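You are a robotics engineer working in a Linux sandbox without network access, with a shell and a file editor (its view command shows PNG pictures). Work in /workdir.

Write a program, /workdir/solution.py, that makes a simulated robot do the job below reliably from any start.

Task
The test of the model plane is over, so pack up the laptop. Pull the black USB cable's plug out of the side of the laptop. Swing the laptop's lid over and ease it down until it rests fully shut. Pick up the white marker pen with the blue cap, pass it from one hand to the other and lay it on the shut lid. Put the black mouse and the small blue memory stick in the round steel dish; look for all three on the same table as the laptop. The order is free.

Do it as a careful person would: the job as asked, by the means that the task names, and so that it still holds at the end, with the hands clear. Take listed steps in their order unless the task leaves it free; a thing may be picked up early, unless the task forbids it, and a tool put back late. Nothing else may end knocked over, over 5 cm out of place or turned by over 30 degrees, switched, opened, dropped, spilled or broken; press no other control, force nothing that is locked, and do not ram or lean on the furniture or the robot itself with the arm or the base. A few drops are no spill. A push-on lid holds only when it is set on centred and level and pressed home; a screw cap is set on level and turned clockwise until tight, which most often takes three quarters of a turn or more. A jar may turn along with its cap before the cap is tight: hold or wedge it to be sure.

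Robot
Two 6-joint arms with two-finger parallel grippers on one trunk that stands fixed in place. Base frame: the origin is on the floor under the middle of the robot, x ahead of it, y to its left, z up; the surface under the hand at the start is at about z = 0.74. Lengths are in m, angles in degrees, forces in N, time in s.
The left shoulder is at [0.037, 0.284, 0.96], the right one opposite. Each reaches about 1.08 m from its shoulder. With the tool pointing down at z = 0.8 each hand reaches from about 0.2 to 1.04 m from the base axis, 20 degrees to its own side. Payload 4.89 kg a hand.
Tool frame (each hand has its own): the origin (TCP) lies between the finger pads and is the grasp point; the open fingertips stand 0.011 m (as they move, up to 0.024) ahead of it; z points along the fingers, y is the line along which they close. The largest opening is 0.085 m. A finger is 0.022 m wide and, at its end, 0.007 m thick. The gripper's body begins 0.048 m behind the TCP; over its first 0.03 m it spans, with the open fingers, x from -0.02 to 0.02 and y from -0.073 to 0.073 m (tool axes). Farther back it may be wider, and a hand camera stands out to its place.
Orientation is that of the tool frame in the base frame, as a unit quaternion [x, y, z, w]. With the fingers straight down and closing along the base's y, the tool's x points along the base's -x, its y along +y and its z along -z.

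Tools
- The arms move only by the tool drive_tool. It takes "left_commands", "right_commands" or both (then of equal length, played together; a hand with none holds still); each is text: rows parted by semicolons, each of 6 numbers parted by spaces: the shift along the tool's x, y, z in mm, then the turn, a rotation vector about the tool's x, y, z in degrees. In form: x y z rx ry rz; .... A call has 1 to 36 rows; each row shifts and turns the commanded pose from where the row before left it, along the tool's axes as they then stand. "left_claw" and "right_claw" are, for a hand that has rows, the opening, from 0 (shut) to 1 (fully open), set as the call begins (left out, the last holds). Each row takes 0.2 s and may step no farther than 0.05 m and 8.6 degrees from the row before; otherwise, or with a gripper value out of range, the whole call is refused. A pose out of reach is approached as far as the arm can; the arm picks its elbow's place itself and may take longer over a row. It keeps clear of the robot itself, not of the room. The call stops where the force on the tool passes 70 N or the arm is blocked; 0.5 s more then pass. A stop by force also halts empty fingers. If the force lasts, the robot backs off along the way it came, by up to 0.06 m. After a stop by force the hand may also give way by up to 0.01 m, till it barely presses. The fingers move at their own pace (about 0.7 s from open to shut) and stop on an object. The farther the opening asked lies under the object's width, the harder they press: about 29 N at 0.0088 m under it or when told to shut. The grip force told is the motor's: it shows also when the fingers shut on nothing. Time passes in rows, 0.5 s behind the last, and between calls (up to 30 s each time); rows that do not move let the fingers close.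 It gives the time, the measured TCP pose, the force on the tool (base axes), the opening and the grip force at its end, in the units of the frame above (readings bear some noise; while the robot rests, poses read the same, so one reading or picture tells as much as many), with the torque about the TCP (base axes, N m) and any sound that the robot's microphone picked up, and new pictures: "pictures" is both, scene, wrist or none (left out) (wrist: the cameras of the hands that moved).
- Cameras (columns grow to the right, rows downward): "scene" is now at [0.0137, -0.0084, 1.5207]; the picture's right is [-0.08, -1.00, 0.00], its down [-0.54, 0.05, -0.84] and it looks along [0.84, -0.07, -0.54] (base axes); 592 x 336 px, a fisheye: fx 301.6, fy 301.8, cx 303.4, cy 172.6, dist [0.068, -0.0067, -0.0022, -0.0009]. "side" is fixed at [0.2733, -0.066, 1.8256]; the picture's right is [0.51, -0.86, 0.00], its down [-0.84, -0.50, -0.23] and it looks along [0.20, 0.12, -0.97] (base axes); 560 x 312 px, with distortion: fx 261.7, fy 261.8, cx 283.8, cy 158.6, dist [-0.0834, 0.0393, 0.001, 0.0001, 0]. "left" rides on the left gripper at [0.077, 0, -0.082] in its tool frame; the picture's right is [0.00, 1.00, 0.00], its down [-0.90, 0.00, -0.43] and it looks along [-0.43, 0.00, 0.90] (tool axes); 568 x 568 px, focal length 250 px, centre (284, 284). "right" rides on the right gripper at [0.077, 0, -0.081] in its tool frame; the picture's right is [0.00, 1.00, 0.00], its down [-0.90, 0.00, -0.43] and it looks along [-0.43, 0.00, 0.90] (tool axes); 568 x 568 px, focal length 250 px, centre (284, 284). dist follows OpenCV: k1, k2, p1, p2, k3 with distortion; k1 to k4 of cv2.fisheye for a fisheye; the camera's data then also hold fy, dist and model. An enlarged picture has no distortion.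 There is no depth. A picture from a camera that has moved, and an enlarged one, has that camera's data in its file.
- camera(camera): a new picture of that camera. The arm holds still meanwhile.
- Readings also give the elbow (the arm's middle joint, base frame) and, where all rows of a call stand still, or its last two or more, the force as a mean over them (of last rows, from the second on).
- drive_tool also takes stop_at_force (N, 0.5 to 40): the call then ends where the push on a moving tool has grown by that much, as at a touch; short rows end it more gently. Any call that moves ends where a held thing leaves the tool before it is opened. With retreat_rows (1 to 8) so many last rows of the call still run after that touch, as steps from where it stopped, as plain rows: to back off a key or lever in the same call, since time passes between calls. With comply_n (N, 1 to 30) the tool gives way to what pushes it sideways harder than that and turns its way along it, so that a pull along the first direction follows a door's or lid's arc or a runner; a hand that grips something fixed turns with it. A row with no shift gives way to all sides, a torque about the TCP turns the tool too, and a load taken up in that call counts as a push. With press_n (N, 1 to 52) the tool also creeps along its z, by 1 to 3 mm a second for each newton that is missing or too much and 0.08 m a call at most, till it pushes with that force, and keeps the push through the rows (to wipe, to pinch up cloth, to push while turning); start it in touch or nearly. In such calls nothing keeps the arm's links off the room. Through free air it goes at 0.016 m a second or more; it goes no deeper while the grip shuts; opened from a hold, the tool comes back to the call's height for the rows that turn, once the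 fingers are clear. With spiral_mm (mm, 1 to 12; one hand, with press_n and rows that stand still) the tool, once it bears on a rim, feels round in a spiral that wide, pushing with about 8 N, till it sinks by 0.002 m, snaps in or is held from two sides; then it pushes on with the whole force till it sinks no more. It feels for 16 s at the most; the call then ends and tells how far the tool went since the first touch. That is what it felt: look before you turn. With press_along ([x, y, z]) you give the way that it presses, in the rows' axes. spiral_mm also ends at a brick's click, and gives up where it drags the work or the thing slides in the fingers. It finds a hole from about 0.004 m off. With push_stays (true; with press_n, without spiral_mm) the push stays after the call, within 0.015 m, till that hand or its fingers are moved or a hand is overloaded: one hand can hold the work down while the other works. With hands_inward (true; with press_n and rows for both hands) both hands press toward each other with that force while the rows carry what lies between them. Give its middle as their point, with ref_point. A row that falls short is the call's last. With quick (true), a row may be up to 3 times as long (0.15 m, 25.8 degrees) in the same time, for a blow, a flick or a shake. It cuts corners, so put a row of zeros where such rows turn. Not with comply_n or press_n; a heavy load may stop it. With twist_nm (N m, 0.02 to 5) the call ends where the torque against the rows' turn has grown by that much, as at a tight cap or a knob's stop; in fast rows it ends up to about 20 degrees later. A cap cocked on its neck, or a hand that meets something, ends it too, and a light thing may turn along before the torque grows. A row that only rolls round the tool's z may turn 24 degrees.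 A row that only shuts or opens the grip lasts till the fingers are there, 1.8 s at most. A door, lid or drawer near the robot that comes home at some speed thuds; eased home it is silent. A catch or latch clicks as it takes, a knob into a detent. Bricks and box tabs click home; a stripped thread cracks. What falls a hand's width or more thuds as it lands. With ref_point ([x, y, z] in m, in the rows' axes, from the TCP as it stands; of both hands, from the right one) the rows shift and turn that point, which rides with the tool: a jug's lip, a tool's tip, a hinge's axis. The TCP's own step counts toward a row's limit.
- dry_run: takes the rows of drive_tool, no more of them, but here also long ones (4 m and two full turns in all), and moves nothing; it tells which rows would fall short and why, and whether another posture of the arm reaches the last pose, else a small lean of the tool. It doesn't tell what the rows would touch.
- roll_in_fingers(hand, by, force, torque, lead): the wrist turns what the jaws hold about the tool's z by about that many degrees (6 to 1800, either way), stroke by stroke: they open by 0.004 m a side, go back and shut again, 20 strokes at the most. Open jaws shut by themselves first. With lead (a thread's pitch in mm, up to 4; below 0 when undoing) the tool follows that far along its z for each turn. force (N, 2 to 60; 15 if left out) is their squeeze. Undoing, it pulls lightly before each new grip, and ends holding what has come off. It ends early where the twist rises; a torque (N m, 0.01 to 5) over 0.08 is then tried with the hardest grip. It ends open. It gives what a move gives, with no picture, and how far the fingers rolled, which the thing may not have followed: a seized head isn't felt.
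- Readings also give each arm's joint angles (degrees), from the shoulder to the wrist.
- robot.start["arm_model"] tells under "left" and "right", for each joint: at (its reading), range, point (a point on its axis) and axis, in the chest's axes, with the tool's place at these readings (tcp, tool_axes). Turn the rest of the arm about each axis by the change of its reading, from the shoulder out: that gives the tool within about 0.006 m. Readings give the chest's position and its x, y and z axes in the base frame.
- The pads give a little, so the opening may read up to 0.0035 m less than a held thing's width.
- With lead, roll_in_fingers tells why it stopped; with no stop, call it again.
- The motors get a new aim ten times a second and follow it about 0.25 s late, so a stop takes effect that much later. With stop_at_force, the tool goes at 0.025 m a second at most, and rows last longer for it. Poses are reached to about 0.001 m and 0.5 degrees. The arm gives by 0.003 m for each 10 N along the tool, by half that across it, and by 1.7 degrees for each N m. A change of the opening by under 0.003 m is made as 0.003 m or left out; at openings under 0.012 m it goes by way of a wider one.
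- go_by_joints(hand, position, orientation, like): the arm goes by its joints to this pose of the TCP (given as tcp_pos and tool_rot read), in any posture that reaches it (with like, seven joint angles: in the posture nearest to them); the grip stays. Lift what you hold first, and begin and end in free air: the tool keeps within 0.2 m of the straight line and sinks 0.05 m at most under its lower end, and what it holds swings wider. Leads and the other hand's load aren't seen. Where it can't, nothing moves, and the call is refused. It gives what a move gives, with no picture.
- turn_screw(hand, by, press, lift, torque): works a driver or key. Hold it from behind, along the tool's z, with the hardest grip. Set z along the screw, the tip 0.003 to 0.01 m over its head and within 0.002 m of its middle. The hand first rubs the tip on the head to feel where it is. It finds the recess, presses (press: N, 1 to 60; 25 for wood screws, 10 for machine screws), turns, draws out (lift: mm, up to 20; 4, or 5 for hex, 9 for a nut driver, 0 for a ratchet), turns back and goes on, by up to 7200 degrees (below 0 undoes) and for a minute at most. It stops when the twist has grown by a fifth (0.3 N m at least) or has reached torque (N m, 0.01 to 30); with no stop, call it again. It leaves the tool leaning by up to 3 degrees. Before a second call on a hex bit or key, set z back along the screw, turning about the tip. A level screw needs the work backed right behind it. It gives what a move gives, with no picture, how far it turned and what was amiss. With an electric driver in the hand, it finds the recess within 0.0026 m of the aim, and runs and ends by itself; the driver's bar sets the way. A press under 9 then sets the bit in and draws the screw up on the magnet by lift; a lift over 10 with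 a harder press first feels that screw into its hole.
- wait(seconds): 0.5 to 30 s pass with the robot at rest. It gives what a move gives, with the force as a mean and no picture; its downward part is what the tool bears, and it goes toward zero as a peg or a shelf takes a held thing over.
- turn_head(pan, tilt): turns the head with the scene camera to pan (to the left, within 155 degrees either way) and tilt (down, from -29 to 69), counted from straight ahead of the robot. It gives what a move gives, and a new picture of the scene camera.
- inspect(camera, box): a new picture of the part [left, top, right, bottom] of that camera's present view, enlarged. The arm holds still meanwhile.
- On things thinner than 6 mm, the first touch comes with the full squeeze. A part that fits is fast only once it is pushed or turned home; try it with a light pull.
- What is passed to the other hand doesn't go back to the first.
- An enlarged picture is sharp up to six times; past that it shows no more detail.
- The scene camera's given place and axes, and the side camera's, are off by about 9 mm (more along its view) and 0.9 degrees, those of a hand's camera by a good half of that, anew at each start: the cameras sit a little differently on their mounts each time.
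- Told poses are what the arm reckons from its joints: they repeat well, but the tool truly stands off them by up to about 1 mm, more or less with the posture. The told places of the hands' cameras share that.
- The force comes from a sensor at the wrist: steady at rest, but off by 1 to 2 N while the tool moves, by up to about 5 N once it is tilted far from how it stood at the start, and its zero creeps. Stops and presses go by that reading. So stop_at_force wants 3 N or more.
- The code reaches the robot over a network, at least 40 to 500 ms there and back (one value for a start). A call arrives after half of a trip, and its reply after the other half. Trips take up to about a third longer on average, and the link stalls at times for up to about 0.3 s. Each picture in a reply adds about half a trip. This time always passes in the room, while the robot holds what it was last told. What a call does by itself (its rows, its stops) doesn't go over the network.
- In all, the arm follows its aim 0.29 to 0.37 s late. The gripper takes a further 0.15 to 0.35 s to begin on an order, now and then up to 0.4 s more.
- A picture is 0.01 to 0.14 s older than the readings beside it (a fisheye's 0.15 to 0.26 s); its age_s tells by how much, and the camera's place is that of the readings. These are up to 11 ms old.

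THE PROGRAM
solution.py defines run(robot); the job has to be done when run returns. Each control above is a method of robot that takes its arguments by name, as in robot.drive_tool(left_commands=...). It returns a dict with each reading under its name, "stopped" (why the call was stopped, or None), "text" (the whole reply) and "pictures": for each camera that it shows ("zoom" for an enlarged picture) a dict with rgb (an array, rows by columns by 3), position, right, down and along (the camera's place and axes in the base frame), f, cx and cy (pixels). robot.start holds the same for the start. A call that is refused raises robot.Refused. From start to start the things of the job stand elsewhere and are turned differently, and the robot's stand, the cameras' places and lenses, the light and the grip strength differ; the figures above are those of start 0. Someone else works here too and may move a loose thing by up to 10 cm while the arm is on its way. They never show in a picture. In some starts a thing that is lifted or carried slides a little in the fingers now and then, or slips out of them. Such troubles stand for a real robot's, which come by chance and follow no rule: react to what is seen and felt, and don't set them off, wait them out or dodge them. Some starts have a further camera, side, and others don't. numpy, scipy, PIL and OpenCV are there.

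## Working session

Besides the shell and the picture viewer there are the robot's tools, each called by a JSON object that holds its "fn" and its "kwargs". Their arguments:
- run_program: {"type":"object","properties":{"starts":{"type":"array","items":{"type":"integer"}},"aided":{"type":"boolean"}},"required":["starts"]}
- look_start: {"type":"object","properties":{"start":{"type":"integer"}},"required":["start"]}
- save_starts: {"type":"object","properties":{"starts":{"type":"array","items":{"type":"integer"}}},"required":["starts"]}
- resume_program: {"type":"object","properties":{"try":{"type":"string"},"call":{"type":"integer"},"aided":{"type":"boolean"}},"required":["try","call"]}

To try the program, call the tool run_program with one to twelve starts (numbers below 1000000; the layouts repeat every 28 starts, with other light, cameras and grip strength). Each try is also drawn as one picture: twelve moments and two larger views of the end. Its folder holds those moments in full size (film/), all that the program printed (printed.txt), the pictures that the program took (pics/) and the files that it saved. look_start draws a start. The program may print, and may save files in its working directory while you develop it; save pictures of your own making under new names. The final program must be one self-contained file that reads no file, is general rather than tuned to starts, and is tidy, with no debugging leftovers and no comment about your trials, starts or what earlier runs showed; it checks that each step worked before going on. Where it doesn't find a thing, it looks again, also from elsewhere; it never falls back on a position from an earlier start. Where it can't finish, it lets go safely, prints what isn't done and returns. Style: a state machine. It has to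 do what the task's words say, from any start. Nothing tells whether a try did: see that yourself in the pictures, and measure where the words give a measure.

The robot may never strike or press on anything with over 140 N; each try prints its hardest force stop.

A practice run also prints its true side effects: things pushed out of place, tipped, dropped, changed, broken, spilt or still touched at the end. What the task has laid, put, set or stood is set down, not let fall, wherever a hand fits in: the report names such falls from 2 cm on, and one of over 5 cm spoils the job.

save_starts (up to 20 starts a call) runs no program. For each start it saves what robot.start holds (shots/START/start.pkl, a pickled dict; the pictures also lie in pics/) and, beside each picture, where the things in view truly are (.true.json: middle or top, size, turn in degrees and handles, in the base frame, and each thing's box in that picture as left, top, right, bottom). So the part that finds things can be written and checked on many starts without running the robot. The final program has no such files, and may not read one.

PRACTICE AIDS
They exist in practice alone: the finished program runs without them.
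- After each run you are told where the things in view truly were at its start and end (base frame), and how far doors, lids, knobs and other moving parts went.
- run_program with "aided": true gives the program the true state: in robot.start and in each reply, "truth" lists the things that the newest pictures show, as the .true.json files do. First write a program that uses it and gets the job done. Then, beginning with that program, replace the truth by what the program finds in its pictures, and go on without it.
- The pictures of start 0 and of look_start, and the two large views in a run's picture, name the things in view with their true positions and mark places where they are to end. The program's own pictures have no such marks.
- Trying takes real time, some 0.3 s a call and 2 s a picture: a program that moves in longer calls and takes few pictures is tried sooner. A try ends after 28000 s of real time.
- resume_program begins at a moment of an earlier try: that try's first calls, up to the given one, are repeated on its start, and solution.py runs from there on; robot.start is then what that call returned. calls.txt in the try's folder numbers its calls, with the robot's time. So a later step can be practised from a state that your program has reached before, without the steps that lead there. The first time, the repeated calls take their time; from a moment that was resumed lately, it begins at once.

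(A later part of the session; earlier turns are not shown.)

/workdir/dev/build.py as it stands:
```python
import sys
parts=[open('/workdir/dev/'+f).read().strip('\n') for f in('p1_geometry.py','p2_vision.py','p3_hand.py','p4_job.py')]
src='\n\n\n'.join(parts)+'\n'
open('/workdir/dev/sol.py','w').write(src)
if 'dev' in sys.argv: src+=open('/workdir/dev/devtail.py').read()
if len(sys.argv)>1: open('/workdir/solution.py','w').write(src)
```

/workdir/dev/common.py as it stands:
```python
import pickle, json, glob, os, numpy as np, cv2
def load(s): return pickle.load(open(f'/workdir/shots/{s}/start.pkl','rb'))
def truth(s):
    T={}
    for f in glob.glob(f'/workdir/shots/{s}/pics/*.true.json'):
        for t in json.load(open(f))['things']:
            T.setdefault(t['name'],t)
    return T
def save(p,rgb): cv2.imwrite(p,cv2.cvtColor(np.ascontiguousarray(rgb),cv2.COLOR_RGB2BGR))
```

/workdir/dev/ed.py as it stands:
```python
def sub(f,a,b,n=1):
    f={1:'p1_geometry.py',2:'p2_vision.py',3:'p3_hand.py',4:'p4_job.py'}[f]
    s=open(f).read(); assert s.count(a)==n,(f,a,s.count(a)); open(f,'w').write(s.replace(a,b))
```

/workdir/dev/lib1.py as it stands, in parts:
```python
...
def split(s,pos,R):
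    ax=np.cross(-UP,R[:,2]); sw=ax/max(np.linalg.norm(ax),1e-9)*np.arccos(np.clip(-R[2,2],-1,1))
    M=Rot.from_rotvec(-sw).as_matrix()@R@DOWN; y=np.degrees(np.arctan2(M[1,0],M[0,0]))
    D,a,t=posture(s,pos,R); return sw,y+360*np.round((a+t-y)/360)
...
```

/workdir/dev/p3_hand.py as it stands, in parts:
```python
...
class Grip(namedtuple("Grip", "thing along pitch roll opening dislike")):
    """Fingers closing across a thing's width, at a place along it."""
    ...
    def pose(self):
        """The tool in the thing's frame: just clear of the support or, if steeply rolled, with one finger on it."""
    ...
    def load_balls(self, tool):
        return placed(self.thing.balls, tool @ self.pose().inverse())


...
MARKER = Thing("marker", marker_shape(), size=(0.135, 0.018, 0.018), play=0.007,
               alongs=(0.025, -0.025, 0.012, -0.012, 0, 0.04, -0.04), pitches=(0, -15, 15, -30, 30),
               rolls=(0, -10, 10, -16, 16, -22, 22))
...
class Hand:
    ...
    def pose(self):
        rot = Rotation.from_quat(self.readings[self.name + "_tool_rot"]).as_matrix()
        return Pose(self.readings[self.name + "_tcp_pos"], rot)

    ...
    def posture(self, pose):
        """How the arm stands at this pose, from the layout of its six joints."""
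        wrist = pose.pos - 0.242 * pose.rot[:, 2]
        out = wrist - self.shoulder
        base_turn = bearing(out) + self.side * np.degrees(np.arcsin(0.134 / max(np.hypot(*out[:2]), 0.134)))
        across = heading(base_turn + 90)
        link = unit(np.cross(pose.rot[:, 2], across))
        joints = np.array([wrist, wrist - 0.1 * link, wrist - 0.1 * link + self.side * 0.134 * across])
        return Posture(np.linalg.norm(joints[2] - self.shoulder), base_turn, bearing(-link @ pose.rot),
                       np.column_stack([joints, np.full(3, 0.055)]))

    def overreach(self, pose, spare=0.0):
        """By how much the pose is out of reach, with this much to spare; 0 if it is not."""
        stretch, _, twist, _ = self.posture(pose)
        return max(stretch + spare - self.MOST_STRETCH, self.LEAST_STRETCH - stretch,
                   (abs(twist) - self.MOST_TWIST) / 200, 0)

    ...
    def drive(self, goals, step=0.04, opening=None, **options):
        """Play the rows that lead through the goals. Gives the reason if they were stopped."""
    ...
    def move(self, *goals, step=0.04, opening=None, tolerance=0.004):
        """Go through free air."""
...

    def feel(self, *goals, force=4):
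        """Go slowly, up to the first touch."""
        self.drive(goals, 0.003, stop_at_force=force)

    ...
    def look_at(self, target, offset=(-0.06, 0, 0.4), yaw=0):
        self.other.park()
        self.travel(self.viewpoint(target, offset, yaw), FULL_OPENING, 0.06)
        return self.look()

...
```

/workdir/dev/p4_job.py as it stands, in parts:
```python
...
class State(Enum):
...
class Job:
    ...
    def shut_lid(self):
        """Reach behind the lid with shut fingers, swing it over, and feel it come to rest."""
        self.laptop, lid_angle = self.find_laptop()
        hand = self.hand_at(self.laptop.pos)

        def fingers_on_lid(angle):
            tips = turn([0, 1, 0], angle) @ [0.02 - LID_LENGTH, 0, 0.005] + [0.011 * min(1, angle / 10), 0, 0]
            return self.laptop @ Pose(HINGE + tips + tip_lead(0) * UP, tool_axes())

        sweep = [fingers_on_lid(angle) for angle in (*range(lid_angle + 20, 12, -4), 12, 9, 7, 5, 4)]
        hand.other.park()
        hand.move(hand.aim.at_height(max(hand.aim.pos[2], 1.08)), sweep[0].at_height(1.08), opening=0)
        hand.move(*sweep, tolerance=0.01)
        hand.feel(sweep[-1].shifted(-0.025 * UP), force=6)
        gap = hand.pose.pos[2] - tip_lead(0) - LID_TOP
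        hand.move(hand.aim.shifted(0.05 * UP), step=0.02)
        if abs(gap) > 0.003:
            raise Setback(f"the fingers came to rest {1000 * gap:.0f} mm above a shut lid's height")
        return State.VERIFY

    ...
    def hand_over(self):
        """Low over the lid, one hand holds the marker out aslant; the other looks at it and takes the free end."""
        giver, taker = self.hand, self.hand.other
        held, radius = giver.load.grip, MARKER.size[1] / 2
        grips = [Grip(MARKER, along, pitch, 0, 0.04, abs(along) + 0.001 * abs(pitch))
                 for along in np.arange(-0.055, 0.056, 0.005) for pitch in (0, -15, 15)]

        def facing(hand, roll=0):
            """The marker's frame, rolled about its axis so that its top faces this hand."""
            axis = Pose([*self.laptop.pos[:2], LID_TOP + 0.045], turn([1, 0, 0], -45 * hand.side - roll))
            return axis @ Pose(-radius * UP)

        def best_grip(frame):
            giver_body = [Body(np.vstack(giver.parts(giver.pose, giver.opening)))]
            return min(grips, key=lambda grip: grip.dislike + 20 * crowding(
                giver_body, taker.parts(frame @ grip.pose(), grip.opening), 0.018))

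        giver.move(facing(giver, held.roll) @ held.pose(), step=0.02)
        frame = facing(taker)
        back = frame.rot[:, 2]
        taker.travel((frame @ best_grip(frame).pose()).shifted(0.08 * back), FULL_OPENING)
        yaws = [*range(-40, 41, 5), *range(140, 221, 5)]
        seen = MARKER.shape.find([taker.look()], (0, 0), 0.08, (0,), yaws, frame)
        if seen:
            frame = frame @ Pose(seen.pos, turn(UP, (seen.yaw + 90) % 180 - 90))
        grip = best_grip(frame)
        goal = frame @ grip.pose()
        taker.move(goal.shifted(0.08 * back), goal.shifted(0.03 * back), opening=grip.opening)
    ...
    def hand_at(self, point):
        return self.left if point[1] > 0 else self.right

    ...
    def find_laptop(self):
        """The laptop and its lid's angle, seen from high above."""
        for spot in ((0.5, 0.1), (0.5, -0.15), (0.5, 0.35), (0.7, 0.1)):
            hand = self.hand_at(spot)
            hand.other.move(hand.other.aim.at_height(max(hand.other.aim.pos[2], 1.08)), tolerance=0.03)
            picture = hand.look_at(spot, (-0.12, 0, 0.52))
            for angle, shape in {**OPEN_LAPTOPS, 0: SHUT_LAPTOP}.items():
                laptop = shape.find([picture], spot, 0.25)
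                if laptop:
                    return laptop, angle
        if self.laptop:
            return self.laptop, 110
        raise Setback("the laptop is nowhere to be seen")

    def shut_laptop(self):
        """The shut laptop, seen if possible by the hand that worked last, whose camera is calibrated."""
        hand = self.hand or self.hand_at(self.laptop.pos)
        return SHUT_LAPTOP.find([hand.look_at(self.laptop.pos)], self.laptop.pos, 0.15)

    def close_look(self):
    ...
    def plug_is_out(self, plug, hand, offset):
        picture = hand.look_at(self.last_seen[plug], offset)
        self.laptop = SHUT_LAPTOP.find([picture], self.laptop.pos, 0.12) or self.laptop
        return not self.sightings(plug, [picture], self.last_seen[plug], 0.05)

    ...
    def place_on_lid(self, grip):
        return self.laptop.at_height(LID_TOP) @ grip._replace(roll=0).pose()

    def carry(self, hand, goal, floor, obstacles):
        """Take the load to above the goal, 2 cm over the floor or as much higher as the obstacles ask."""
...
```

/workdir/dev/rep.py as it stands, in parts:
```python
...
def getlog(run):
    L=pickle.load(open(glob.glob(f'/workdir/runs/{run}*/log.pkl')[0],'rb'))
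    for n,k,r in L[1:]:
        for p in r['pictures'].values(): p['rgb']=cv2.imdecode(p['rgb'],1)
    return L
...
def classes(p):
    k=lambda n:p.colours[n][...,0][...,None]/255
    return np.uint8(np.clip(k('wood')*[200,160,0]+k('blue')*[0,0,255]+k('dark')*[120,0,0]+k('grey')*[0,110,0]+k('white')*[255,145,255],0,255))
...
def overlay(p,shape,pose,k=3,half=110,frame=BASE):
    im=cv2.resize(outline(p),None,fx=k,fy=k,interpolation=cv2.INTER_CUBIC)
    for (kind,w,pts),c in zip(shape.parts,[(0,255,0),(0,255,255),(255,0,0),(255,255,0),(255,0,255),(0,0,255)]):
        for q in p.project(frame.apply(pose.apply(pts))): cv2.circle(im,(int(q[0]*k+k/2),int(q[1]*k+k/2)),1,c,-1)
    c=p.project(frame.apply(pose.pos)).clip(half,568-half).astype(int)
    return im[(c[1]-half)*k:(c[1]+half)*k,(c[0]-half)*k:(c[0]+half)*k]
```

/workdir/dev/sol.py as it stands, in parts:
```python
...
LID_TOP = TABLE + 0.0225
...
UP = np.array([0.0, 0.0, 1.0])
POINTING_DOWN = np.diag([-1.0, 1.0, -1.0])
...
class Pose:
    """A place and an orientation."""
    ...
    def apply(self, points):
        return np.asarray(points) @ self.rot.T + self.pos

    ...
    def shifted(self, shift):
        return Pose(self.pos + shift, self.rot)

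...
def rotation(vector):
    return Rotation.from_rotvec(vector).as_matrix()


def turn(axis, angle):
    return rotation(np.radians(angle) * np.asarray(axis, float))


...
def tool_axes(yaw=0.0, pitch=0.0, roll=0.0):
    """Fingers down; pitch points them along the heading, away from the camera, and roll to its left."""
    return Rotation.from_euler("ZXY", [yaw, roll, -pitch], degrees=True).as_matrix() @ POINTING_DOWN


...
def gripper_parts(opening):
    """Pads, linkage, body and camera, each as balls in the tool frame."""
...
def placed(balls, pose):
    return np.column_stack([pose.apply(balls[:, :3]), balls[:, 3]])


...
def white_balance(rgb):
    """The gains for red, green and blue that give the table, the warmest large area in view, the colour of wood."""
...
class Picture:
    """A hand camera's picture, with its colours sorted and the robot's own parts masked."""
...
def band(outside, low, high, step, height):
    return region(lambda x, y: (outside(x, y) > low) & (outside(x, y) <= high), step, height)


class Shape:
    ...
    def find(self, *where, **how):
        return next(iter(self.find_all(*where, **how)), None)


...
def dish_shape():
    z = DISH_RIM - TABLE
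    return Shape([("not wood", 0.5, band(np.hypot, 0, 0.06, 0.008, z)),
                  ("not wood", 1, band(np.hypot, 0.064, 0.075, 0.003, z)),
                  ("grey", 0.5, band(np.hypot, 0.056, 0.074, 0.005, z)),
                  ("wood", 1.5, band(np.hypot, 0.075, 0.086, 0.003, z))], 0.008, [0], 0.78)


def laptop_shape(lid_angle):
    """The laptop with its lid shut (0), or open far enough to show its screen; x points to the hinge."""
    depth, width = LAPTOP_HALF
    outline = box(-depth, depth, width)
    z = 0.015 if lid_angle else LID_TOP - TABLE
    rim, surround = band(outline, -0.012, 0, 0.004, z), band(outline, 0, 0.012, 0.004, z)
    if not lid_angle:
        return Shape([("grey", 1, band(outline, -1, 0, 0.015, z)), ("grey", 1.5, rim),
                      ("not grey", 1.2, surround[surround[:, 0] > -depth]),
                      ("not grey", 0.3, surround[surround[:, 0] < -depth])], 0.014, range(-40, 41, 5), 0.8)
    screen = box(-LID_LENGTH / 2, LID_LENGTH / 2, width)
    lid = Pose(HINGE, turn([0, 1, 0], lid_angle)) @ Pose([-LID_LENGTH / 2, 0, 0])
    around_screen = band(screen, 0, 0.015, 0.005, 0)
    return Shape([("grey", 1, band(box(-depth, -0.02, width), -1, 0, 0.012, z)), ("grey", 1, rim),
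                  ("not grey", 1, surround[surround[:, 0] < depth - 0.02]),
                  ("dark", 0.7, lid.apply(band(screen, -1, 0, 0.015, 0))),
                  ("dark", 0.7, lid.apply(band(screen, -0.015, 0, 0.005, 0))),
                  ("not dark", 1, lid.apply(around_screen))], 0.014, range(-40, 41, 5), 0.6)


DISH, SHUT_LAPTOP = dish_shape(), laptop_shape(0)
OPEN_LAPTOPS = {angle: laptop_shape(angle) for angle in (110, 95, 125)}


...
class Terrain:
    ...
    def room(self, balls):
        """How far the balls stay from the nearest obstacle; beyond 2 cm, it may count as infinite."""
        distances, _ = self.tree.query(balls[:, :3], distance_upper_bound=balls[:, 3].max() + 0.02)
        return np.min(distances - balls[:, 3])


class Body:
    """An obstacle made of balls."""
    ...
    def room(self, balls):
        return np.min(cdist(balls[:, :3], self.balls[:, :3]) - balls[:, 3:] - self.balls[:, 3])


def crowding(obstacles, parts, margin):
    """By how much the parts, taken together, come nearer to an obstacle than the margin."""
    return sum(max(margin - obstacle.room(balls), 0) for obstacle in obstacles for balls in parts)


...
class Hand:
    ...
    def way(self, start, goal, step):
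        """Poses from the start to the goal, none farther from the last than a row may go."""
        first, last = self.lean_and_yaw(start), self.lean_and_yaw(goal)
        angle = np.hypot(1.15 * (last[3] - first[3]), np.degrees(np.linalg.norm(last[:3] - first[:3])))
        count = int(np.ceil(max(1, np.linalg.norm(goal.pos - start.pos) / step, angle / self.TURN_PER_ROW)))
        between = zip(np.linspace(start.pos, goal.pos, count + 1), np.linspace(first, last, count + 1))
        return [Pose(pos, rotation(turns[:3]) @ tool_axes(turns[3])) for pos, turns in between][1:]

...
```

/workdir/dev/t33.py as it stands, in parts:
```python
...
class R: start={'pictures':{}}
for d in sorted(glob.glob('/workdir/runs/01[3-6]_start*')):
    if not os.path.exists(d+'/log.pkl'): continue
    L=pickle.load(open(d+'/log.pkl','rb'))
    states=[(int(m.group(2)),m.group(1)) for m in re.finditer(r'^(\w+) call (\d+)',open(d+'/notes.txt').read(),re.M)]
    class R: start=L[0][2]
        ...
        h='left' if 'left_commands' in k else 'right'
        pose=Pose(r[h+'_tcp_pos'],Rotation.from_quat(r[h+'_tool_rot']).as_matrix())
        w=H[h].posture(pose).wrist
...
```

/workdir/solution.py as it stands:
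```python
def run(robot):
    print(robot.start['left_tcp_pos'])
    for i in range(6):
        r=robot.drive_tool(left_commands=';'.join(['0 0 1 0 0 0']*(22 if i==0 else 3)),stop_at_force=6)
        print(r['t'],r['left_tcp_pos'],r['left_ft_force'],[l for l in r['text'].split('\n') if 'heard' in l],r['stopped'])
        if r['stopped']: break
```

```bash
cd /workdir/dev && python3 - <<'E'
from ed import sub
sub(3,'''    def feel(self, *goals, force=4):
        """Go slowly, up to the first touch."""
        self.drive(goals, 0.003, stop_at_force=force)''','''    def feel(self, *goals, force=4, step=0.003):
        """Go slowly, up to the first touch."""
        self.drive(goals, step, stop_at_force=force)''')
sub(4,"hand.feel(sweep[-1].shifted(-0.025 * UP), force=6)","hand.feel(sweep[-1].shifted(-0.025 * UP), force=6, step=0.0008)")
sub(3,"np.column_stack([joints, np.full(3, 0.055)]))","np.column_stack([joints, (0.055, 0.055, 0.075)]))")
sub(2,"0.014, range(-40, 41, 5), 0.8)","0.014, range(-40, 41, 5), 0.68)")
sub(2,"0.014, range(-40, 41, 5), 0.6)","0.014, range(-40, 41, 5), 0.65)")
sub(2,'''DISH, SHUT_LAPTOP = dish_shape(), laptop_shape(0)
OPEN_LAPTOPS = {angle: laptop_shape(angle) for angle in (110, 95, 125)}
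''','''DISH = dish_shape()
LAPTOPS = {lid_angle: laptop_shape(lid_angle) for lid_angle in (110, 95, 125, 0)}


def laptop_in(picture, around, reach):
    """The laptop and its lid's angle, or None twice. It counts as shut only if no screen shows."""
    for lid_angle, shape in LAPTOPS.items():
        laptop = shape.find([picture], around, reach)
        if laptop:
            return laptop, lid_angle
    return None, None
''')
sub(4,'''            picture = hand.look_at(spot, (-0.12, 0, 0.52))
            for angle, shape in {**OPEN_LAPTOPS, 0: SHUT_LAPTOP}.items():
                laptop = shape.find([picture], spot, 0.25)
                if laptop:
                    return laptop, angle
''','''            laptop, lid_angle = laptop_in(hand.look_at(spot, (-0.12, 0, 0.52)), spot, 0.25)
            if laptop:
                return laptop, lid_angle
''')
sub(4,'''        """The shut laptop, seen if possible by the hand that worked last, whose camera is calibrated."""
        hand = self.hand or self.hand_at(self.laptop.pos)
        return SHUT_LAPTOP.find([hand.look_at(self.laptop.pos)], self.laptop.pos, 0.15)
''','''        """The laptop, if it shows as shut. The hand that worked last looks, as its camera is calibrated."""
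        hand = self.hand or self.hand_at(self.laptop.pos)
        for offset in ((-0.06, 0, 0.4), (-0.12, 0.1 * hand.side, 0.5)):
            laptop, lid_angle = laptop_in(hand.look_at(self.laptop.pos, offset), self.laptop.pos, 0.15)
            if lid_angle == 0:
                return laptop
        return None
''')
sub(4,"self.laptop = SHUT_LAPTOP.find([picture], self.laptop.pos, 0.12) or self.laptop","self.laptop = LAPTOPS[0].find([picture], self.laptop.pos, 0.12) or self.laptop")
sub(4,'''        def facing(hand, roll=0):
            """The marker's frame, rolled about its axis so that its top faces this hand."""
            axis = Pose([*self.laptop.pos[:2], LID_TOP + 0.045], turn([1, 0, 0], -45 * hand.side - roll))
            return axis @ Pose(-radius * UP)
''','''        tilt = max(held.pitch, 0)       # fingers that point away from the robot would bring the forearm low
        middle = Pose([*self.laptop.pos[:2], LID_TOP + 0.045 + 0.0005 * tilt],
                      turn([1, 0, 0], -45 * giver.side) @ turn([0, 1, 0], tilt))

        def rolled(angle):
            """The marker's frame, with its top turned this far away from the giver."""
            return middle @ Pose(rot=turn([1, 0, 0], angle)) @ Pose(-radius * UP)
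''')
sub(4,'''                 for along in np.arange(-0.055, 0.056, 0.005) for pitch in (0, -15, 15)]

        tilt''','''                 for along in np.arange(-0.055, 0.056, 0.005) for pitch in (0, -15)]
        tilt''')
sub(4,'''        giver.move(facing(giver, held.roll) @ held.pose(), step=0.02)
        frame = facing(taker)
''','''        giver.move(rolled(-held.roll) @ held.pose(), step=0.02)
        frame = rolled(90 * giver.side)
''')
E
python3 build.py; cat > t35.py <<'E'
from rep import *
L=pickle.load(open('/workdir/runs/016_start189/log.pkl','rb'))
class R: start=L[0][2]
H={n:Hand(R,n,dict(L[0][2])) for n in('left','right')}
radius=0.009
for gn,tn in(('left','right'),('right','left')):
  giver,taker=H[gn],H[tn]
  for lap in((0.5,0.1),):
    for pitches in((0,-15),):
      grips=[Grip(MARKER, along, pitch, 0, 0.04, abs(along) + 0.001 * abs(pitch)) for along in np.arange(-0.055, 0.056, 0.005) for pitch in pitches]
      for al in(-0.04,-0.025,0,0.025,0.04):
        for p in(-30,0,15,30):
          for roll in (0,):
            held=Grip(MARKER,al,p,roll,0.032,0)
            tilt=max(p,0)
            middle = Pose([*lap, LID_TOP + 0.045 + 0.0005 * tilt], turn([1, 0, 0], -45 * giver.side) @ turn([0, 1, 0], tilt))
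            rolled=lambda a: middle @ Pose(rot=turn([1, 0, 0], a)) @ Pose(-radius * UP)
            gp=rolled(-held.roll)@held.pose(); frame=rolled(90*giver.side)
            body=[Body(np.vstack(giver.parts(gp,0.018)))]
            g=min(grips,key=lambda grip: grip.dislike + 20 * crowding(body, taker.parts(frame @ grip.pose(), grip.opening), 0.018))
            tp=frame@g.pose()
            low=lambda parts:[round(float((b[:,2]-b[:,3]).min()-LID_TOP),3) for b in parts]
            print(gn,al,p,'taker %.3f %d room %.3f'%(g.along,g.pitch,min(body[0].room(b) for b in taker.parts(tp,0.04))),low(giver.parts(gp,0.028)),low(taker.parts(tp,0.04)),low([held.load_balls(gp)]),giver.overreach(gp),taker.overreach(tp))
E
python3 t35.py
```

```text
left -0.04 -30 taker 0.035 0 room 0.019 [0.027, 0.037, 0.074, 0.116, 0.152] [0.023, 0.035, 0.081, 0.098, 0.118] [0.036] 0 0
left -0.04 0 taker 0.010 0 room 0.019 [0.026, 0.038, 0.081, 0.098, 0.152] [0.023, 0.035, 0.081, 0.098, 0.117] [0.036] 0 0
left -0.04 15 taker -0.000 0 room 0.018 [0.043, 0.055, 0.098, 0.114, 0.171] [0.03, 0.042, 0.089, 0.12, 0.124] [0.033] 0 0
left -0.04 30 taker -0.000 0 room 0.021 [0.057, 0.069, 0.112, 0.129, 0.187] [0.038, 0.05, 0.098, 0.139, 0.131] [0.03] 0 0
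left -0.025 -30 taker 0.050 0 room 0.019 [0.027, 0.037, 0.074, 0.116, 0.152] [0.023, 0.035, 0.081, 0.098, 0.119] [0.036] 0 0
left -0.025 0 taker 0.025 0 room 0.019 [0.026, 0.038, 0.081, 0.098, 0.152] [0.023, 0.035, 0.081, 0.098, 0.117] [0.036] 0 0
left -0.025 15 taker 0.015 0 room 0.018 [0.04, 0.052, 0.095, 0.112, 0.167] [0.027, 0.039, 0.086, 0.117, 0.122] [0.033] 0 0
left -0.025 30 taker 0.015 0 room 0.021 [0.052, 0.064, 0.107, 0.124, 0.181] [0.032, 0.045, 0.092, 0.133, 0.127] [0.03] 0 0
left 0 -30 taker -0.040 0 room 0.021 [0.027, 0.037, 0.074, 0.116, 0.152] [0.023, 0.035, 0.081, 0.098, 0.114] [0.036] 0 0
left 0 0 taker 0.050 0 room 0.019 [0.026, 0.038, 0.081, 0.098, 0.152] [0.023, 0.035, 0.081, 0.098, 0.119] [0.036] 0 0
left 0 15 taker 0.040 0 room 0.018 [0.035, 0.047, 0.09, 0.107, 0.162] [0.022, 0.034, 0.082, 0.113, 0.119] [0.033] 0 0
left 0 30 taker 0.040 0 room 0.021 [0.043, 0.055, 0.098, 0.115, 0.17] [0.023, 0.036, 0.084, 0.124, 0.121] [0.03] 0 0
left 0.025 -30 taker -0.015 0 room 0.021 [0.027, 0.037, 0.074, 0.116, 0.152] [0.023, 0.035, 0.081, 0.098, 0.115] [0.036] 0 0
left 0.025 0 taker -0.025 0 room 0.019 [0.026, 0.038, 0.081, 0.098, 0.152] [0.023, 0.035, 0.081, 0.098, 0.115] [0.036] 0 0
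left 0.025 15 taker -0.035 0 room 0.020 [0.031, 0.043, 0.086, 0.102, 0.156] [0.036, 0.048, 0.096, 0.127, 0.127] [0.033] 0 0
left 0.025 30 taker -0.050 0 room 0.019 [0.034, 0.046, 0.089, 0.106, 0.159] [0.055, 0.068, 0.115, 0.156, 0.144] [0.03] 0 0
left 0.04 -30 taker -0.000 0 room 0.021 [0.027, 0.037, 0.074, 0.116, 0.152] [0.023, 0.035, 0.081, 0.098, 0.116] [0.036] 0 0
left 0.04 0 taker -0.010 0 room 0.019 [0.026, 0.038, 0.081, 0.098, 0.152] [0.023, 0.035, 0.081, 0.098, 0.116] [0.036] 0 0
left 0.04 15 taker -0.020 0 room 0.020 [0.028, 0.04, 0.083, 0.1, 0.153] [0.033, 0.045, 0.093, 0.124, 0.126] [0.033] 0 0
left 0.04 30 taker -0.035 0 room 0.019 [0.029, 0.041, 0.084, 0.101, 0.153] [0.05, 0.062, 0.11, 0.151, 0.14] [0.03] 0 0
right -0.04 -30 taker 0.035 0 room 0.019 [0.027, 0.037, 0.074, 0.116, 0.152] [0.023, 0.035, 0.081, 0.098, 0.152] [0.036] 0 0
right -0.04 0 taker 0.010 0 room 0.019 [0.026, 0.038, 0.081, 0.098, 0.114] [0.023, 0.035, 0.081, 0.098, 0.152] [0.036] 0 0
right -0.04 15 taker -0.000 0 room 0.018 [0.043, 0.055, 0.098, 0.114, 0.132] [0.03, 0.042, 0.089, 0.12, 0.16] [0.033] 0 0
right -0.04 30 taker -0.000 0 room 0.021 [0.057, 0.069, 0.112, 0.129, 0.147] [0.038, 0.05, 0.098, 0.139, 0.167] [0.03] 0 0
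right -0.025 -30 taker 0.050 0 room 0.019 [0.027, 0.037, 0.074, 0.116, 0.152] [0.023, 0.035, 0.081, 0.098, 0.152] [0.036] 0 0
right -0.025 0 taker 0.025 0 room 0.019 [0.026, 0.038, 0.081, 0.098, 0.115] [0.023, 0.035, 0.081, 0.098, 0.152] [0.036] 0 0
right -0.025 15 taker 0.015 0 room 0.018 [0.04, 0.052, 0.095, 0.112, 0.129] [0.027, 0.039, 0.086, 0.117, 0.158] [0.033] 0 0
right -0.025 30 taker 0.015 0 room 0.021 [0.052, 0.064, 0.107, 0.124, 0.142] [0.032, 0.045, 0.092, 0.133, 0.163] [0.03] 0 0
right 0 -30 taker -0.040 0 room 0.021 [0.027, 0.037, 0.074, 0.116, 0.152] [0.023, 0.035, 0.081, 0.098, 0.152] [0.036] 0 0
right 0 0 taker 0.050 0 room 0.019 [0.026, 0.038, 0.081, 0.098, 0.116] [0.023, 0.035, 0.081, 0.098, 0.152] [0.036] 0 0
right 0 15 taker 0.040 0 room 0.018 [0.035, 0.047, 0.09, 0.107, 0.125] [0.022, 0.034, 0.082, 0.113, 0.154] [0.033] 0 0
right 0 30 taker 0.040 0 room 0.021 [0.043, 0.055, 0.098, 0.115, 0.133] [0.023, 0.036, 0.084, 0.124, 0.156] [0.03] 0 0
right 0.025 -30 taker -0.015 0 room 0.021 [0.027, 0.037, 0.074, 0.116, 0.152] [0.023, 0.035, 0.081, 0.098, 0.152] [0.036] 0 0
right 0.025 0 taker -0.025 0 room 0.019 [0.026, 0.038, 0.081, 0.098, 0.117] [0.023, 0.035, 0.081, 0.098, 0.152] [0.036] 0 0
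right 0.025 15 taker -0.035 0 room 0.020 [0.031, 0.043, 0.086, 0.102, 0.122] [0.036, 0.048, 0.096, 0.127, 0.165] [0.033] 0 0
right 0.025 30 taker -0.050 0 room 0.019 [0.034, 0.046, 0.089, 0.106, 0.125] [0.055, 0.068, 0.115, 0.156, 0.181] [0.03] 0 0
right 0.04 -30 taker -0.000 0 room 0.021 [0.027, 0.037, 0.074, 0.116, 0.152] [0.023, 0.035, 0.081, 0.098, 0.152] [0.036] 0 0
right 0.04 0 taker -0.010 0 room 0.019 [0.026, 0.038, 0.081, 0.098, 0.118] [0.023, 0.035, 0.081, 0.098, 0.152] [0.036] 0 0
right 0.04 15 taker -0.020 0 room 0.020 [0.028, 0.04, 0.083, 0.1, 0.119] [0.033, 0.045, 0.093, 0.124, 0.163] [0.033] 0 0
right 0.04 30 taker -0.035 0 room 0.019 [0.029, 0.041, 0.084, 0.101, 0.119] [0.05, 0.062, 0.11, 0.151, 0.177] [0.03] 0 0
```

```bash
cd /workdir/dev && cat > t36.py <<'E'
from rep import *
L=pickle.load(open('/workdir/runs/016_start189/log.pkl','rb'))
class R: start=L[0][2]
H={n:Hand(R,n,dict(L[0][2])) for n in('left','right')}
radius=0.009
giver=H['left']; lap=(0.5,0.1)
for p in(-30,-15,0,15,30):
  for al in(-0.04,-0.025,0,0.025,0.04):
    out=[]
    for yaw in(-150,-120,-90,-45,0,45,90,135,170):
      worst=1;ww=1
      for roll in (-22,0,22):
        held=Grip(MARKER,al,p,roll,0.032,0)
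        tilt=max(p,0)
        middle = Pose([*lap, LID_TOP + 0.045 + 0.0003 * tilt], turn([1, 0, 0], -45 * giver.side) @ turn([0, 1, 0], tilt))
        rolled=lambda a: middle @ Pose(rot=turn([1, 0, 0], a)) @ Pose(-radius * UP)
        gp=rolled(-held.roll)@held.pose()
        st=Pose([*lap,LID_TOP+0.02],turn(UP,yaw))@held.pose()
        for q in giver.way(st,gp,0.02):
            b=held.load_balls(q); worst=min(worst,(b[:,2]-b[:,3]).min()-LID_TOP)
            b=giver.posture(q).wrist; ww=min(ww,(b[:,2]-b[:,3]).min())
      out.append('%3.0f/%3.0f'%(1000*worst,1000*ww-740))
    print('%3d %6.3f'%(p,al),'  '.join(out))
E
python3 t36.py
```

```text
-30 -0.040  12/145   13/167   14/174   18/174   19/174    7/174    3/151    8/142   13/143
-30 -0.025   1/145    3/169    7/174   15/174   19/174    9/174    6/153   11/142    1/143
-30  0.000 -18/146  -13/171   -5/174   10/174   20/174   14/174   12/155    9/142  -21/143
-30  0.025 -37/146  -29/173  -17/174    5/174   20/174   18/174   17/158    4/142  -44/143
-30  0.040 -49/147  -38/174  -24/174    2/174   20/174   20/174   17/160    1/142  -57/143
-15 -0.040  14/173   15/180   16/191   18/191   20/191    4/191   -6/174   -9/183   15/186
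-15 -0.025   5/173    6/180    9/191   15/191   20/191    7/191   -1/175   -3/183    4/186
-15  0.000 -12/173   -8/181   -2/191   10/191   20/191   12/191    7/175    5/182  -15/186
-15  0.025 -29/173  -22/182  -13/191    5/191   20/191   17/191   14/176   14/182  -34/186
-15  0.040 -39/173  -31/183  -19/191    2/191   20/191   19/191   19/177   13/182  -45/186
  0 -0.040  17/175   17/175   17/175   19/175   21/175    3/175  -13/175  -23/175    9/175
  0 -0.025   9/175   10/175   12/175   16/175   21/175    6/175   -7/175  -16/175    9/175
  0  0.000  -4/175   -2/175    2/175   11/175   21/175   11/175    2/175   -3/175   -5/175
  0  0.025 -17/175  -13/175   -7/175    6/175   21/175   16/175   12/175   10/175  -19/175
  0  0.040 -25/175  -21/175  -13/175    3/175   21/175   19/175   17/175   17/175  -27/175
 15 -0.040  15/190   20/189   20/175   21/183   18/183   -4/176  -22/190  -33/190  -38/190
 15 -0.025  15/187   17/187   18/174   20/183   18/183    0/176  -15/187  -24/187  -28/187
 15  0.000   8/181    9/181   11/173   17/181   19/181    6/175   -4/181  -10/181  -12/181
 15  0.025  -2/176   -1/176    3/171   14/176   19/176   13/175    8/176    5/176    4/176
 15  0.040  -8/172   -7/172   -2/171   11/172   19/172   16/172   14/172   14/172   10/172
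 30 -0.040  10/204   18/188   21/155   22/143   12/148  -10/159  -29/204  -40/204  -44/204
 30 -0.025  12/197   18/186   20/153   21/143   13/147   -6/157  -22/197  -30/197  -33/197
 30  0.000  14/186   16/182   17/150   20/142   15/146    1/155   -9/186  -14/186  -16/186
 30  0.025  11/175   10/175   12/146   18/141   16/145    8/153    3/175    2/175    2/175
 30  0.040   7/169    6/169    8/145   17/141   17/144   13/152   11/169   11/169   12/169
```

```bash
cd /workdir/dev && python3 - <<'E'
from ed import sub
sub(3,'''        """An orientation as a swing after a yaw; the yaw is counted the way round that the last joint can go."""''',
'''        """An orientation as a lean and then a yaw, which is counted the way round that the last joint can go."""''')
sub(3,"return np.append(lean, yaw + 360","return np.append(lean @ turn(UP, yaw), yaw + 360")
sub(3,"Pose(pos, rotation(turns[:3]) @ tool_axes(turns[3]))","Pose(pos, turn(UP, turns[3]) @ rotation(turns[:3]) @ POINTING_DOWN)")
sub(4,'''        grips = [Grip(MARKER, along, pitch, 0, 0.04, abs(along) + 0.001 * abs(pitch))
                 for along in np.arange(-0.055, 0.056, 0.005) for pitch in (0, -15)]
''','''        grips = [Grip(MARKER, along, 0, 0, 0.04, abs(along)) for along in np.arange(-0.055, 0.056, 0.005)]
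''')
sub(4,"0.0005 * tilt","0.0003 * tilt")
E
python3 build.py; python3 t36.py
```

```text
-30 -0.040  20/146   20/174   20/174   20/174   20/174   20/174   20/144   20/125   20/140
-30 -0.025  19/147   19/174   19/174   19/174   19/174   19/174   19/146   19/125   19/140
-30  0.000  18/148   18/174   18/174   18/174   18/174   18/174   18/148   18/126   18/140
-30  0.025  17/150   17/174   17/174   17/174   17/174   17/174   17/151   17/126   17/140
-30  0.040  16/151   16/174   16/174   16/174   16/174   16/174   16/153   16/126   16/140
-15 -0.040  20/177   20/187   20/191   20/191   20/191   20/191   20/161   20/145   20/185
-15 -0.025  20/177   20/188   20/191   20/191   20/191   20/191   20/162   20/146   20/185
-15  0.000  20/178   20/189   20/191   20/191   20/191   20/191   20/164   20/146   20/185
-15  0.025  19/178   19/191   19/191   19/191   19/191   19/191   19/166   19/147   19/185
-15  0.040  19/178   19/191   19/191   19/191   19/191   19/191   19/167   19/147   19/185
  0 -0.040  20/175   20/175   20/175   20/175   21/175   20/168   20/150   20/140   20/175
  0 -0.025  20/175   20/175   20/175   20/175   21/175   20/169   20/151   20/140   20/175
  0  0.000  20/175   20/175   20/175   20/175   21/175   20/170   20/152   20/141   20/175
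  0  0.025  20/175   20/175   20/175   20/175   21/175   20/171   20/153   20/141   20/175
  0  0.040  20/175   20/175   20/175   20/175   21/175   20/172   20/154   20/142   20/175
 15 -0.040  16/190   16/190   16/185   16/190   17/182   16/162   16/151   16/145   16/177
 15 -0.025  17/187   17/187   17/184   17/187   17/182   17/161   17/150   17/143   17/174
 15  0.000  18/181   18/181   18/181   18/181   18/181   18/160   18/148   18/140   18/170
 15  0.025  19/176   19/176   19/176   19/176   19/176   19/159   19/145   19/137   19/166
 15  0.040  19/172   19/172   19/172   19/172   19/172   19/158   19/144   19/136   19/164
 30 -0.040   9/204    9/191    9/163    9/153    9/149    9/145    9/148    9/170    9/184
 30 -0.025  10/197   11/189   11/161   10/153   11/148   11/143   10/145   10/166   10/179
 30  0.000  13/186   13/186   13/158   13/152   13/146   13/141   13/140   13/159   13/171
 30  0.025  15/175   15/175   15/156   15/152   15/145   15/138   15/135   15/152   15/163
 30  0.040  16/169   16/169   16/155   16/152   16/144   16/137   16/132   16/127   16/158
```

```bash
cd /workdir/dev && python3 - <<'E'
from ed import sub
sub(4,'''            return State.STOW
        return State.LAY if''','''            return State.STOW
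        self.carry(hand, self.place_on_lid(grip), LID_TOP, self.surroundings)
        return State.LAY if''')
E
python3 build.py dev; cat > t37.py <<'E'
from rep import *
import re
for d in sorted(glob.glob('/workdir/runs/01[4-6]_start*')):
    if not os.path.exists(d+'/log.pkl'): continue
    L=pickle.load(open(d+'/log.pkl','rb'))
    states=[(int(m.group(2)),m.group(1)) for m in re.finditer(r'^(\w+) call (\d+)',open(d+'/notes.txt').read(),re.M)]
    cams=[(i,k['camera'],r) for i,(n,k,r) in enumerate(L) if n=='camera']
    rv=[c for c,s in states if s=='review'][0]
    cams=cams[:2]+[c for c in cams if c[0]>rv][:1]
    out=[]
    for i,c,r in cams:
        data=dict(r['pictures'][c]); data['rgb']=cv2.imdecode(data['rgb'],1)
        g=white_balance(L[0][2]['pictures'][c]['rgb'])
        q=[x[2] for x in L[:i] if c+'_tcp_pos' in x[2]][-1]; pose=Pose(q[c+'_tcp_pos'],Rotation.from_quat(q[c+'_tool_rot']).as_matrix())
        p=Picture(data,g,None,np.vstack([placed(b,pose) for b in gripper_parts(0.085)[:2]]))
        ss=[s.find([p],(0.5,0.1),0.2,leniency=0.3) for s in LAPTOPS.values()]
        out.append(' '.join('%.2f'%(s.score if s else 0) for s in ss))
    print(d[-12:],' | '.join(out),flush=True)
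E
timeout 550 python3 t37.py
```

```text
014_start169 0.87 0.77 0.80 0.83 | 0.50 0.53 0.47 0.92 | 0.47 0.53 0.46 0.91
014_start171 0.80 0.68 0.77 0.80 | 0.49 0.51 0.44 0.84 | 0.51 0.47 0.52 0.85
014_start172 0.91 0.83 0.85 0.87 | 0.52 0.54 0.49 0.95 | 0.51 0.54 0.53 0.94
014_start176 0.91 0.86 0.85 0.91 | 0.51 0.54 0.51 0.97 | 0.51 0.53 0.47 0.96
014_start195 0.91 0.85 0.85 0.87 | 0.53 0.54 0.48 0.97 | 0.52 0.54 0.52 0.96
014_start204 0.89 0.83 0.85 0.84 | 0.52 0.54 0.48 0.94 | 0.52 0.54 0.49 0.94
014_start205 0.84 0.81 0.83 0.82 | 0.51 0.53 0.49 0.87 | 0.51 0.53 0.52 0.87
015_start175 0.90 0.85 0.85 0.86 | 0.53 0.54 0.51 0.94 | 0.52 0.53 0.52 0.93
015_start178 0.77 0.71 0.69 0.77 | 0.51 0.51 0.52 0.82 | 0.52 0.53 0.54 0.82
015_start179 0.89 0.79 0.80 0.83 | 0.48 0.53 0.48 0.92 | 0.48 0.52 0.48 0.91
015_start180 0.89 0.79 0.82 0.86 | 0.49 0.51 0.45 0.95 | 0.50 0.51 0.50 0.95
015_start181 0.92 0.84 0.85 0.88 | 0.50 0.54 0.45 0.95 | 0.51 0.53 0.53 0.95
015_start182 0.83 0.79 0.82 0.80 | 0.49 0.52 0.46 0.87 | 0.50 0.53 0.46 0.86
015_start186 0.91 0.85 0.85 0.90 | 0.52 0.54 0.52 0.96 | 0.53 0.54 0.54 0.96
016_start180 0.89 0.79 0.83 0.86 | 0.49 0.51 0.45 0.95 | 0.45 0.52 0.51 0.95
016_start188 0.86 0.77 0.80 0.80 | 0.48 0.53 0.48 0.88 | 0.52 0.54 0.48 0.93
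016_start189 0.75 0.83 0.84 0.93 | 0.55 0.56 0.53 0.95 | 0.58 0.60 0.55 0.89
016_start190 0.81 0.75 0.73 0.86 | 0.43 0.45 0.42 0.78
016_start192 0.83 0.80 0.80 0.82 | 0.51 0.54 0.45 0.88 | 0.49 0.53 0.50 0.96
016_start193 0.89 0.84 0.85 0.84 | 0.52 0.54 0.43 0.92 | 0.52 0.54 0.52 0.96
016_start194 0.91 0.84 0.84 0.92 | 0.51 0.53 0.46 0.94 | 0.53 0.52 0.52 0.97
```

```bash
cd /workdir/dev && python3 - <<'E'
from ed import sub
sub(2,'''("dark", 0.7, lid.apply(band(screen, -1, 0, 0.015, 0))),''','''("dark", 2, lid.apply(band(screen, -1, 0, 0.015, 0))),''')
sub(2,"0.014, range(-40, 41, 5), 0.65)","0.014, range(-40, 41, 5), 0.6)")
E
python3 build.py dev; sed -i 's/leniency=0.3/leniency=0.45/' t37.py; timeout 550 python3 t37.py
```

```text
014_start169 0.84 0.75 0.77 0.83 | 0.38 0.38 0.40 0.92 | 0.37 0.38 0.39 0.91
014_start171 0.79 0.68 0.75 0.80 | 0.38 0.39 0.37 0.84 | 0.37 0.40 0.38 0.85
014_start172 0.89 0.81 0.83 0.87 | 0.41 0.41 0.38 0.95 | 0.43 0.43 0.41 0.94
014_start176 0.87 0.83 0.82 0.91 | 0.43 0.43 0.39 0.97 | 0.42 0.48 0.46 0.96
014_start195 0.89 0.84 0.84 0.87 | 0.49 0.50 0.43 0.97 | 0.40 0.43 0.39 0.96
014_start204 0.76 0.82 0.83 0.84 | 0.40 0.43 0.39 0.94 | 0.44 0.40 0.44 0.94
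014_start205 0.82 0.79 0.79 0.82 | 0.38 0.37 0.44 0.87 | 0.38 0.40 0.38 0.87
015_start175 0.89 0.84 0.82 0.86 | 0.38 0.38 0.39 0.94 | 0.38 0.38 0.41 0.93
015_start178 0.76 0.71 0.72 0.77 | 0.40 0.41 0.41 0.82 | 0.41 0.37 0.43 0.82
015_start179 0.88 0.78 0.77 0.83 | 0.38 0.39 0.37 0.92 | 0.40 0.38 0.40 0.91
015_start180 0.86 0.76 0.68 0.86 | 0.40 0.41 0.40 0.95 | 0.39 0.42 0.41 0.95
015_start181 0.90 0.81 0.84 0.88 | 0.39 0.37 0.38 0.95 | 0.38 0.42 0.38 0.95
015_start182 0.80 0.76 0.78 0.80 | 0.36 0.37 0.36 0.87 | 0.39 0.39 0.36 0.86
015_start186 0.88 0.83 0.84 0.90 | 0.45 0.48 0.47 0.96 | 0.44 0.40 0.46 0.96
016_start180 0.86 0.76 0.68 0.86 | 0.39 0.40 0.40 0.95 | 0.38 0.41 0.39 0.95
016_start188 0.85 0.76 0.77 0.80 | 0.41 0.39 0.40 0.88 | 0.38 0.43 0.43 0.93
016_start189 0.75 0.83 0.82 0.93 | 0.39 0.43 0.41 0.95 | 0.43 0.45 0.42 0.89
016_start190 0.71 0.76 0.73 0.86 | 0.36 0.37 0.37 0.78
016_start192 0.80 0.77 0.76 0.82 | 0.37 0.37 0.37 0.88 | 0.36 0.40 0.38 0.96
016_start193 0.88 0.83 0.82 0.84 | 0.42 0.50 0.39 0.92 | 0.43 0.40 0.46 0.96
016_start194 0.88 0.82 0.84 0.92 | 0.40 0.41 0.42 0.94 | 0.45 0.40 0.38 0.97
```

```bash
cd /workdir/dev && ls ../shots | tr '\n' ' '; cat > t38.py <<'E'
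from rep import *
import re
for d in sorted(glob.glob('/workdir/runs/01[3-6]_start*')):
    if not os.path.exists(d+'/log.pkl'): continue
    L=pickle.load(open(d+'/log.pkl','rb'))
    n=int(d.split('start')[1])%28
    T=truth(n)['laptop']
    i,c,r=[(i,k['camera'],r) for i,(n,k,r) in enumerate(L) if n=='camera'][0]
    data=dict(r['pictures'][c]); data['rgb']=cv2.imdecode(data['rgb'],1)
    g=white_balance(L[0][2]['pictures'][c]['rgb'])
    q=[x[2] for x in L[:i] if c+'_tcp_pos' in x[2]][-1]; pose=Pose(q[c+'_tcp_pos'],Rotation.from_quat(q[c+'_tool_rot']).as_matrix())
    p=Picture(data,g,None,np.vstack([placed(b,pose) for b in gripper_parts(0.085)[:2]]))
    out=[]
    for w in(0.7,2):
        sh=laptop_shape(110); k,_,pts=sh.parts[3]; sh.parts[3]=(k,w,pts); sh.sketch[3]=(k,w,sh.sketch[3][2])
        s=sh.find([p],(0.5,0.1),0.25)
        out.append('%.2f %s %.1f'%(s.score,np.round(1000*(s.pos[:2]-T['centre'][:2])),s.yaw-(T['yaw']-90)))
    print(d[-12:],' | '.join(out),flush=True)
    if d.endswith('016_start189'): save('v/a.png',np.hstack([overlay(p,sh,s,2,200),cv2.resize(classes(p),(800,800))]))
E
timeout 550 python3 t38.py
```

```text
0 1 10 11 12 13 14 15 16 17 18 19 2 20 21 22 23 24 25 26 27 28 29 3 30 31 32 33 34 35 36 37 38 39 4 5 6 7 8 9 013_start161 0.90 [-3.  0.] 0.6 | 0.89 [-6. -0.] 1.1
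013_start162 0.79 [-5. 13.] -0.3 | 0.81 [-6.  7.] -0.7
013_start163 0.85 [ 5. -0.] -0.8 | 0.83 [5. 0.] -0.8
013_start167 0.88 [-3. -0.] -0.9 | 0.87 [-2. -0.] -0.8
013_start177 0.91 [ 2. -3.] 0.3 | 0.88 [ 2. -3.] 0.3
013_start185 0.91 [ 1. -2.] 0.1 | 0.88 [ 3. -2.] -0.0
013_start187 0.80 [-4. -4.] -0.7 | 0.80 [-5. -4.] -0.5
014_start169 0.87 [5. 1.] 0.2 | 0.84 [5. 1.] 0.1
014_start171 0.80 [-6.  4.] -2.0 | 0.79 [-5.  4.] -2.0
014_start172 0.91 [6. 1.] -0.3 | 0.89 [8. 1.] -0.3
014_start176 0.91 [9. 4.] -0.0 | 0.87 [9. 5.] -0.1
014_start195 0.91 [-0. -6.] 0.1 | 0.89 [ 2. -5.] -0.1
014_start204 0.89 [-6.  3.] -0.2 | 0.76 [ -9. -18.] -1.9
014_start205 0.84 [ 0. -1.] -1.1 | 0.82 [-0. -0.] -1.5
015_start175 0.90 [ 1. -7.] 0.1 | 0.89 [ 3. -7.] 0.0
015_start178 0.77 [ 2. -1.] 0.6 | 0.76 [ 2. -1.] 0.4
015_start179 0.89 [-1.  7.] -0.3 | 0.88 [-1.  7.] -0.3
015_start180 0.89 [  2. -11.] 0.1 | 0.86 [  2. -11.] 0.0
015_start181 0.92 [8. 2.] -0.1 | 0.90 [9. 2.] -0.4
015_start182 0.83 [ 3. -6.] -0.5 | 0.80 [ 3. -5.] -1.0
015_start186 0.91 [-0. -2.] 0.3 | 0.88 [ 0. -2.] 0.1
016_start180 0.89 [  2. -11.] 0.1 | 0.86 [  3. -11.] 0.0
016_start188 0.86 [5. 3.] -0.6 | 0.85 [5. 3.] -0.8
016_start189 0.76 [ 6. 44.] 0.1 | 0.75 [ -6. -50.] 2.5
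016_start190 0.81 [-3. -3.] 1.0 | 0.71 [ -2. -49.] 1.4
016_start192 0.83 [ 9. -3.] -1.0 | 0.80 [ 9. -2.] -1.6
016_start193 0.89 [4. 4.] -0.5 | 0.88 [4. 5.] -0.6
016_start194 0.91 [-11.   1.] 0.0 | 0.88 [-13.  -0.] 0.7
```

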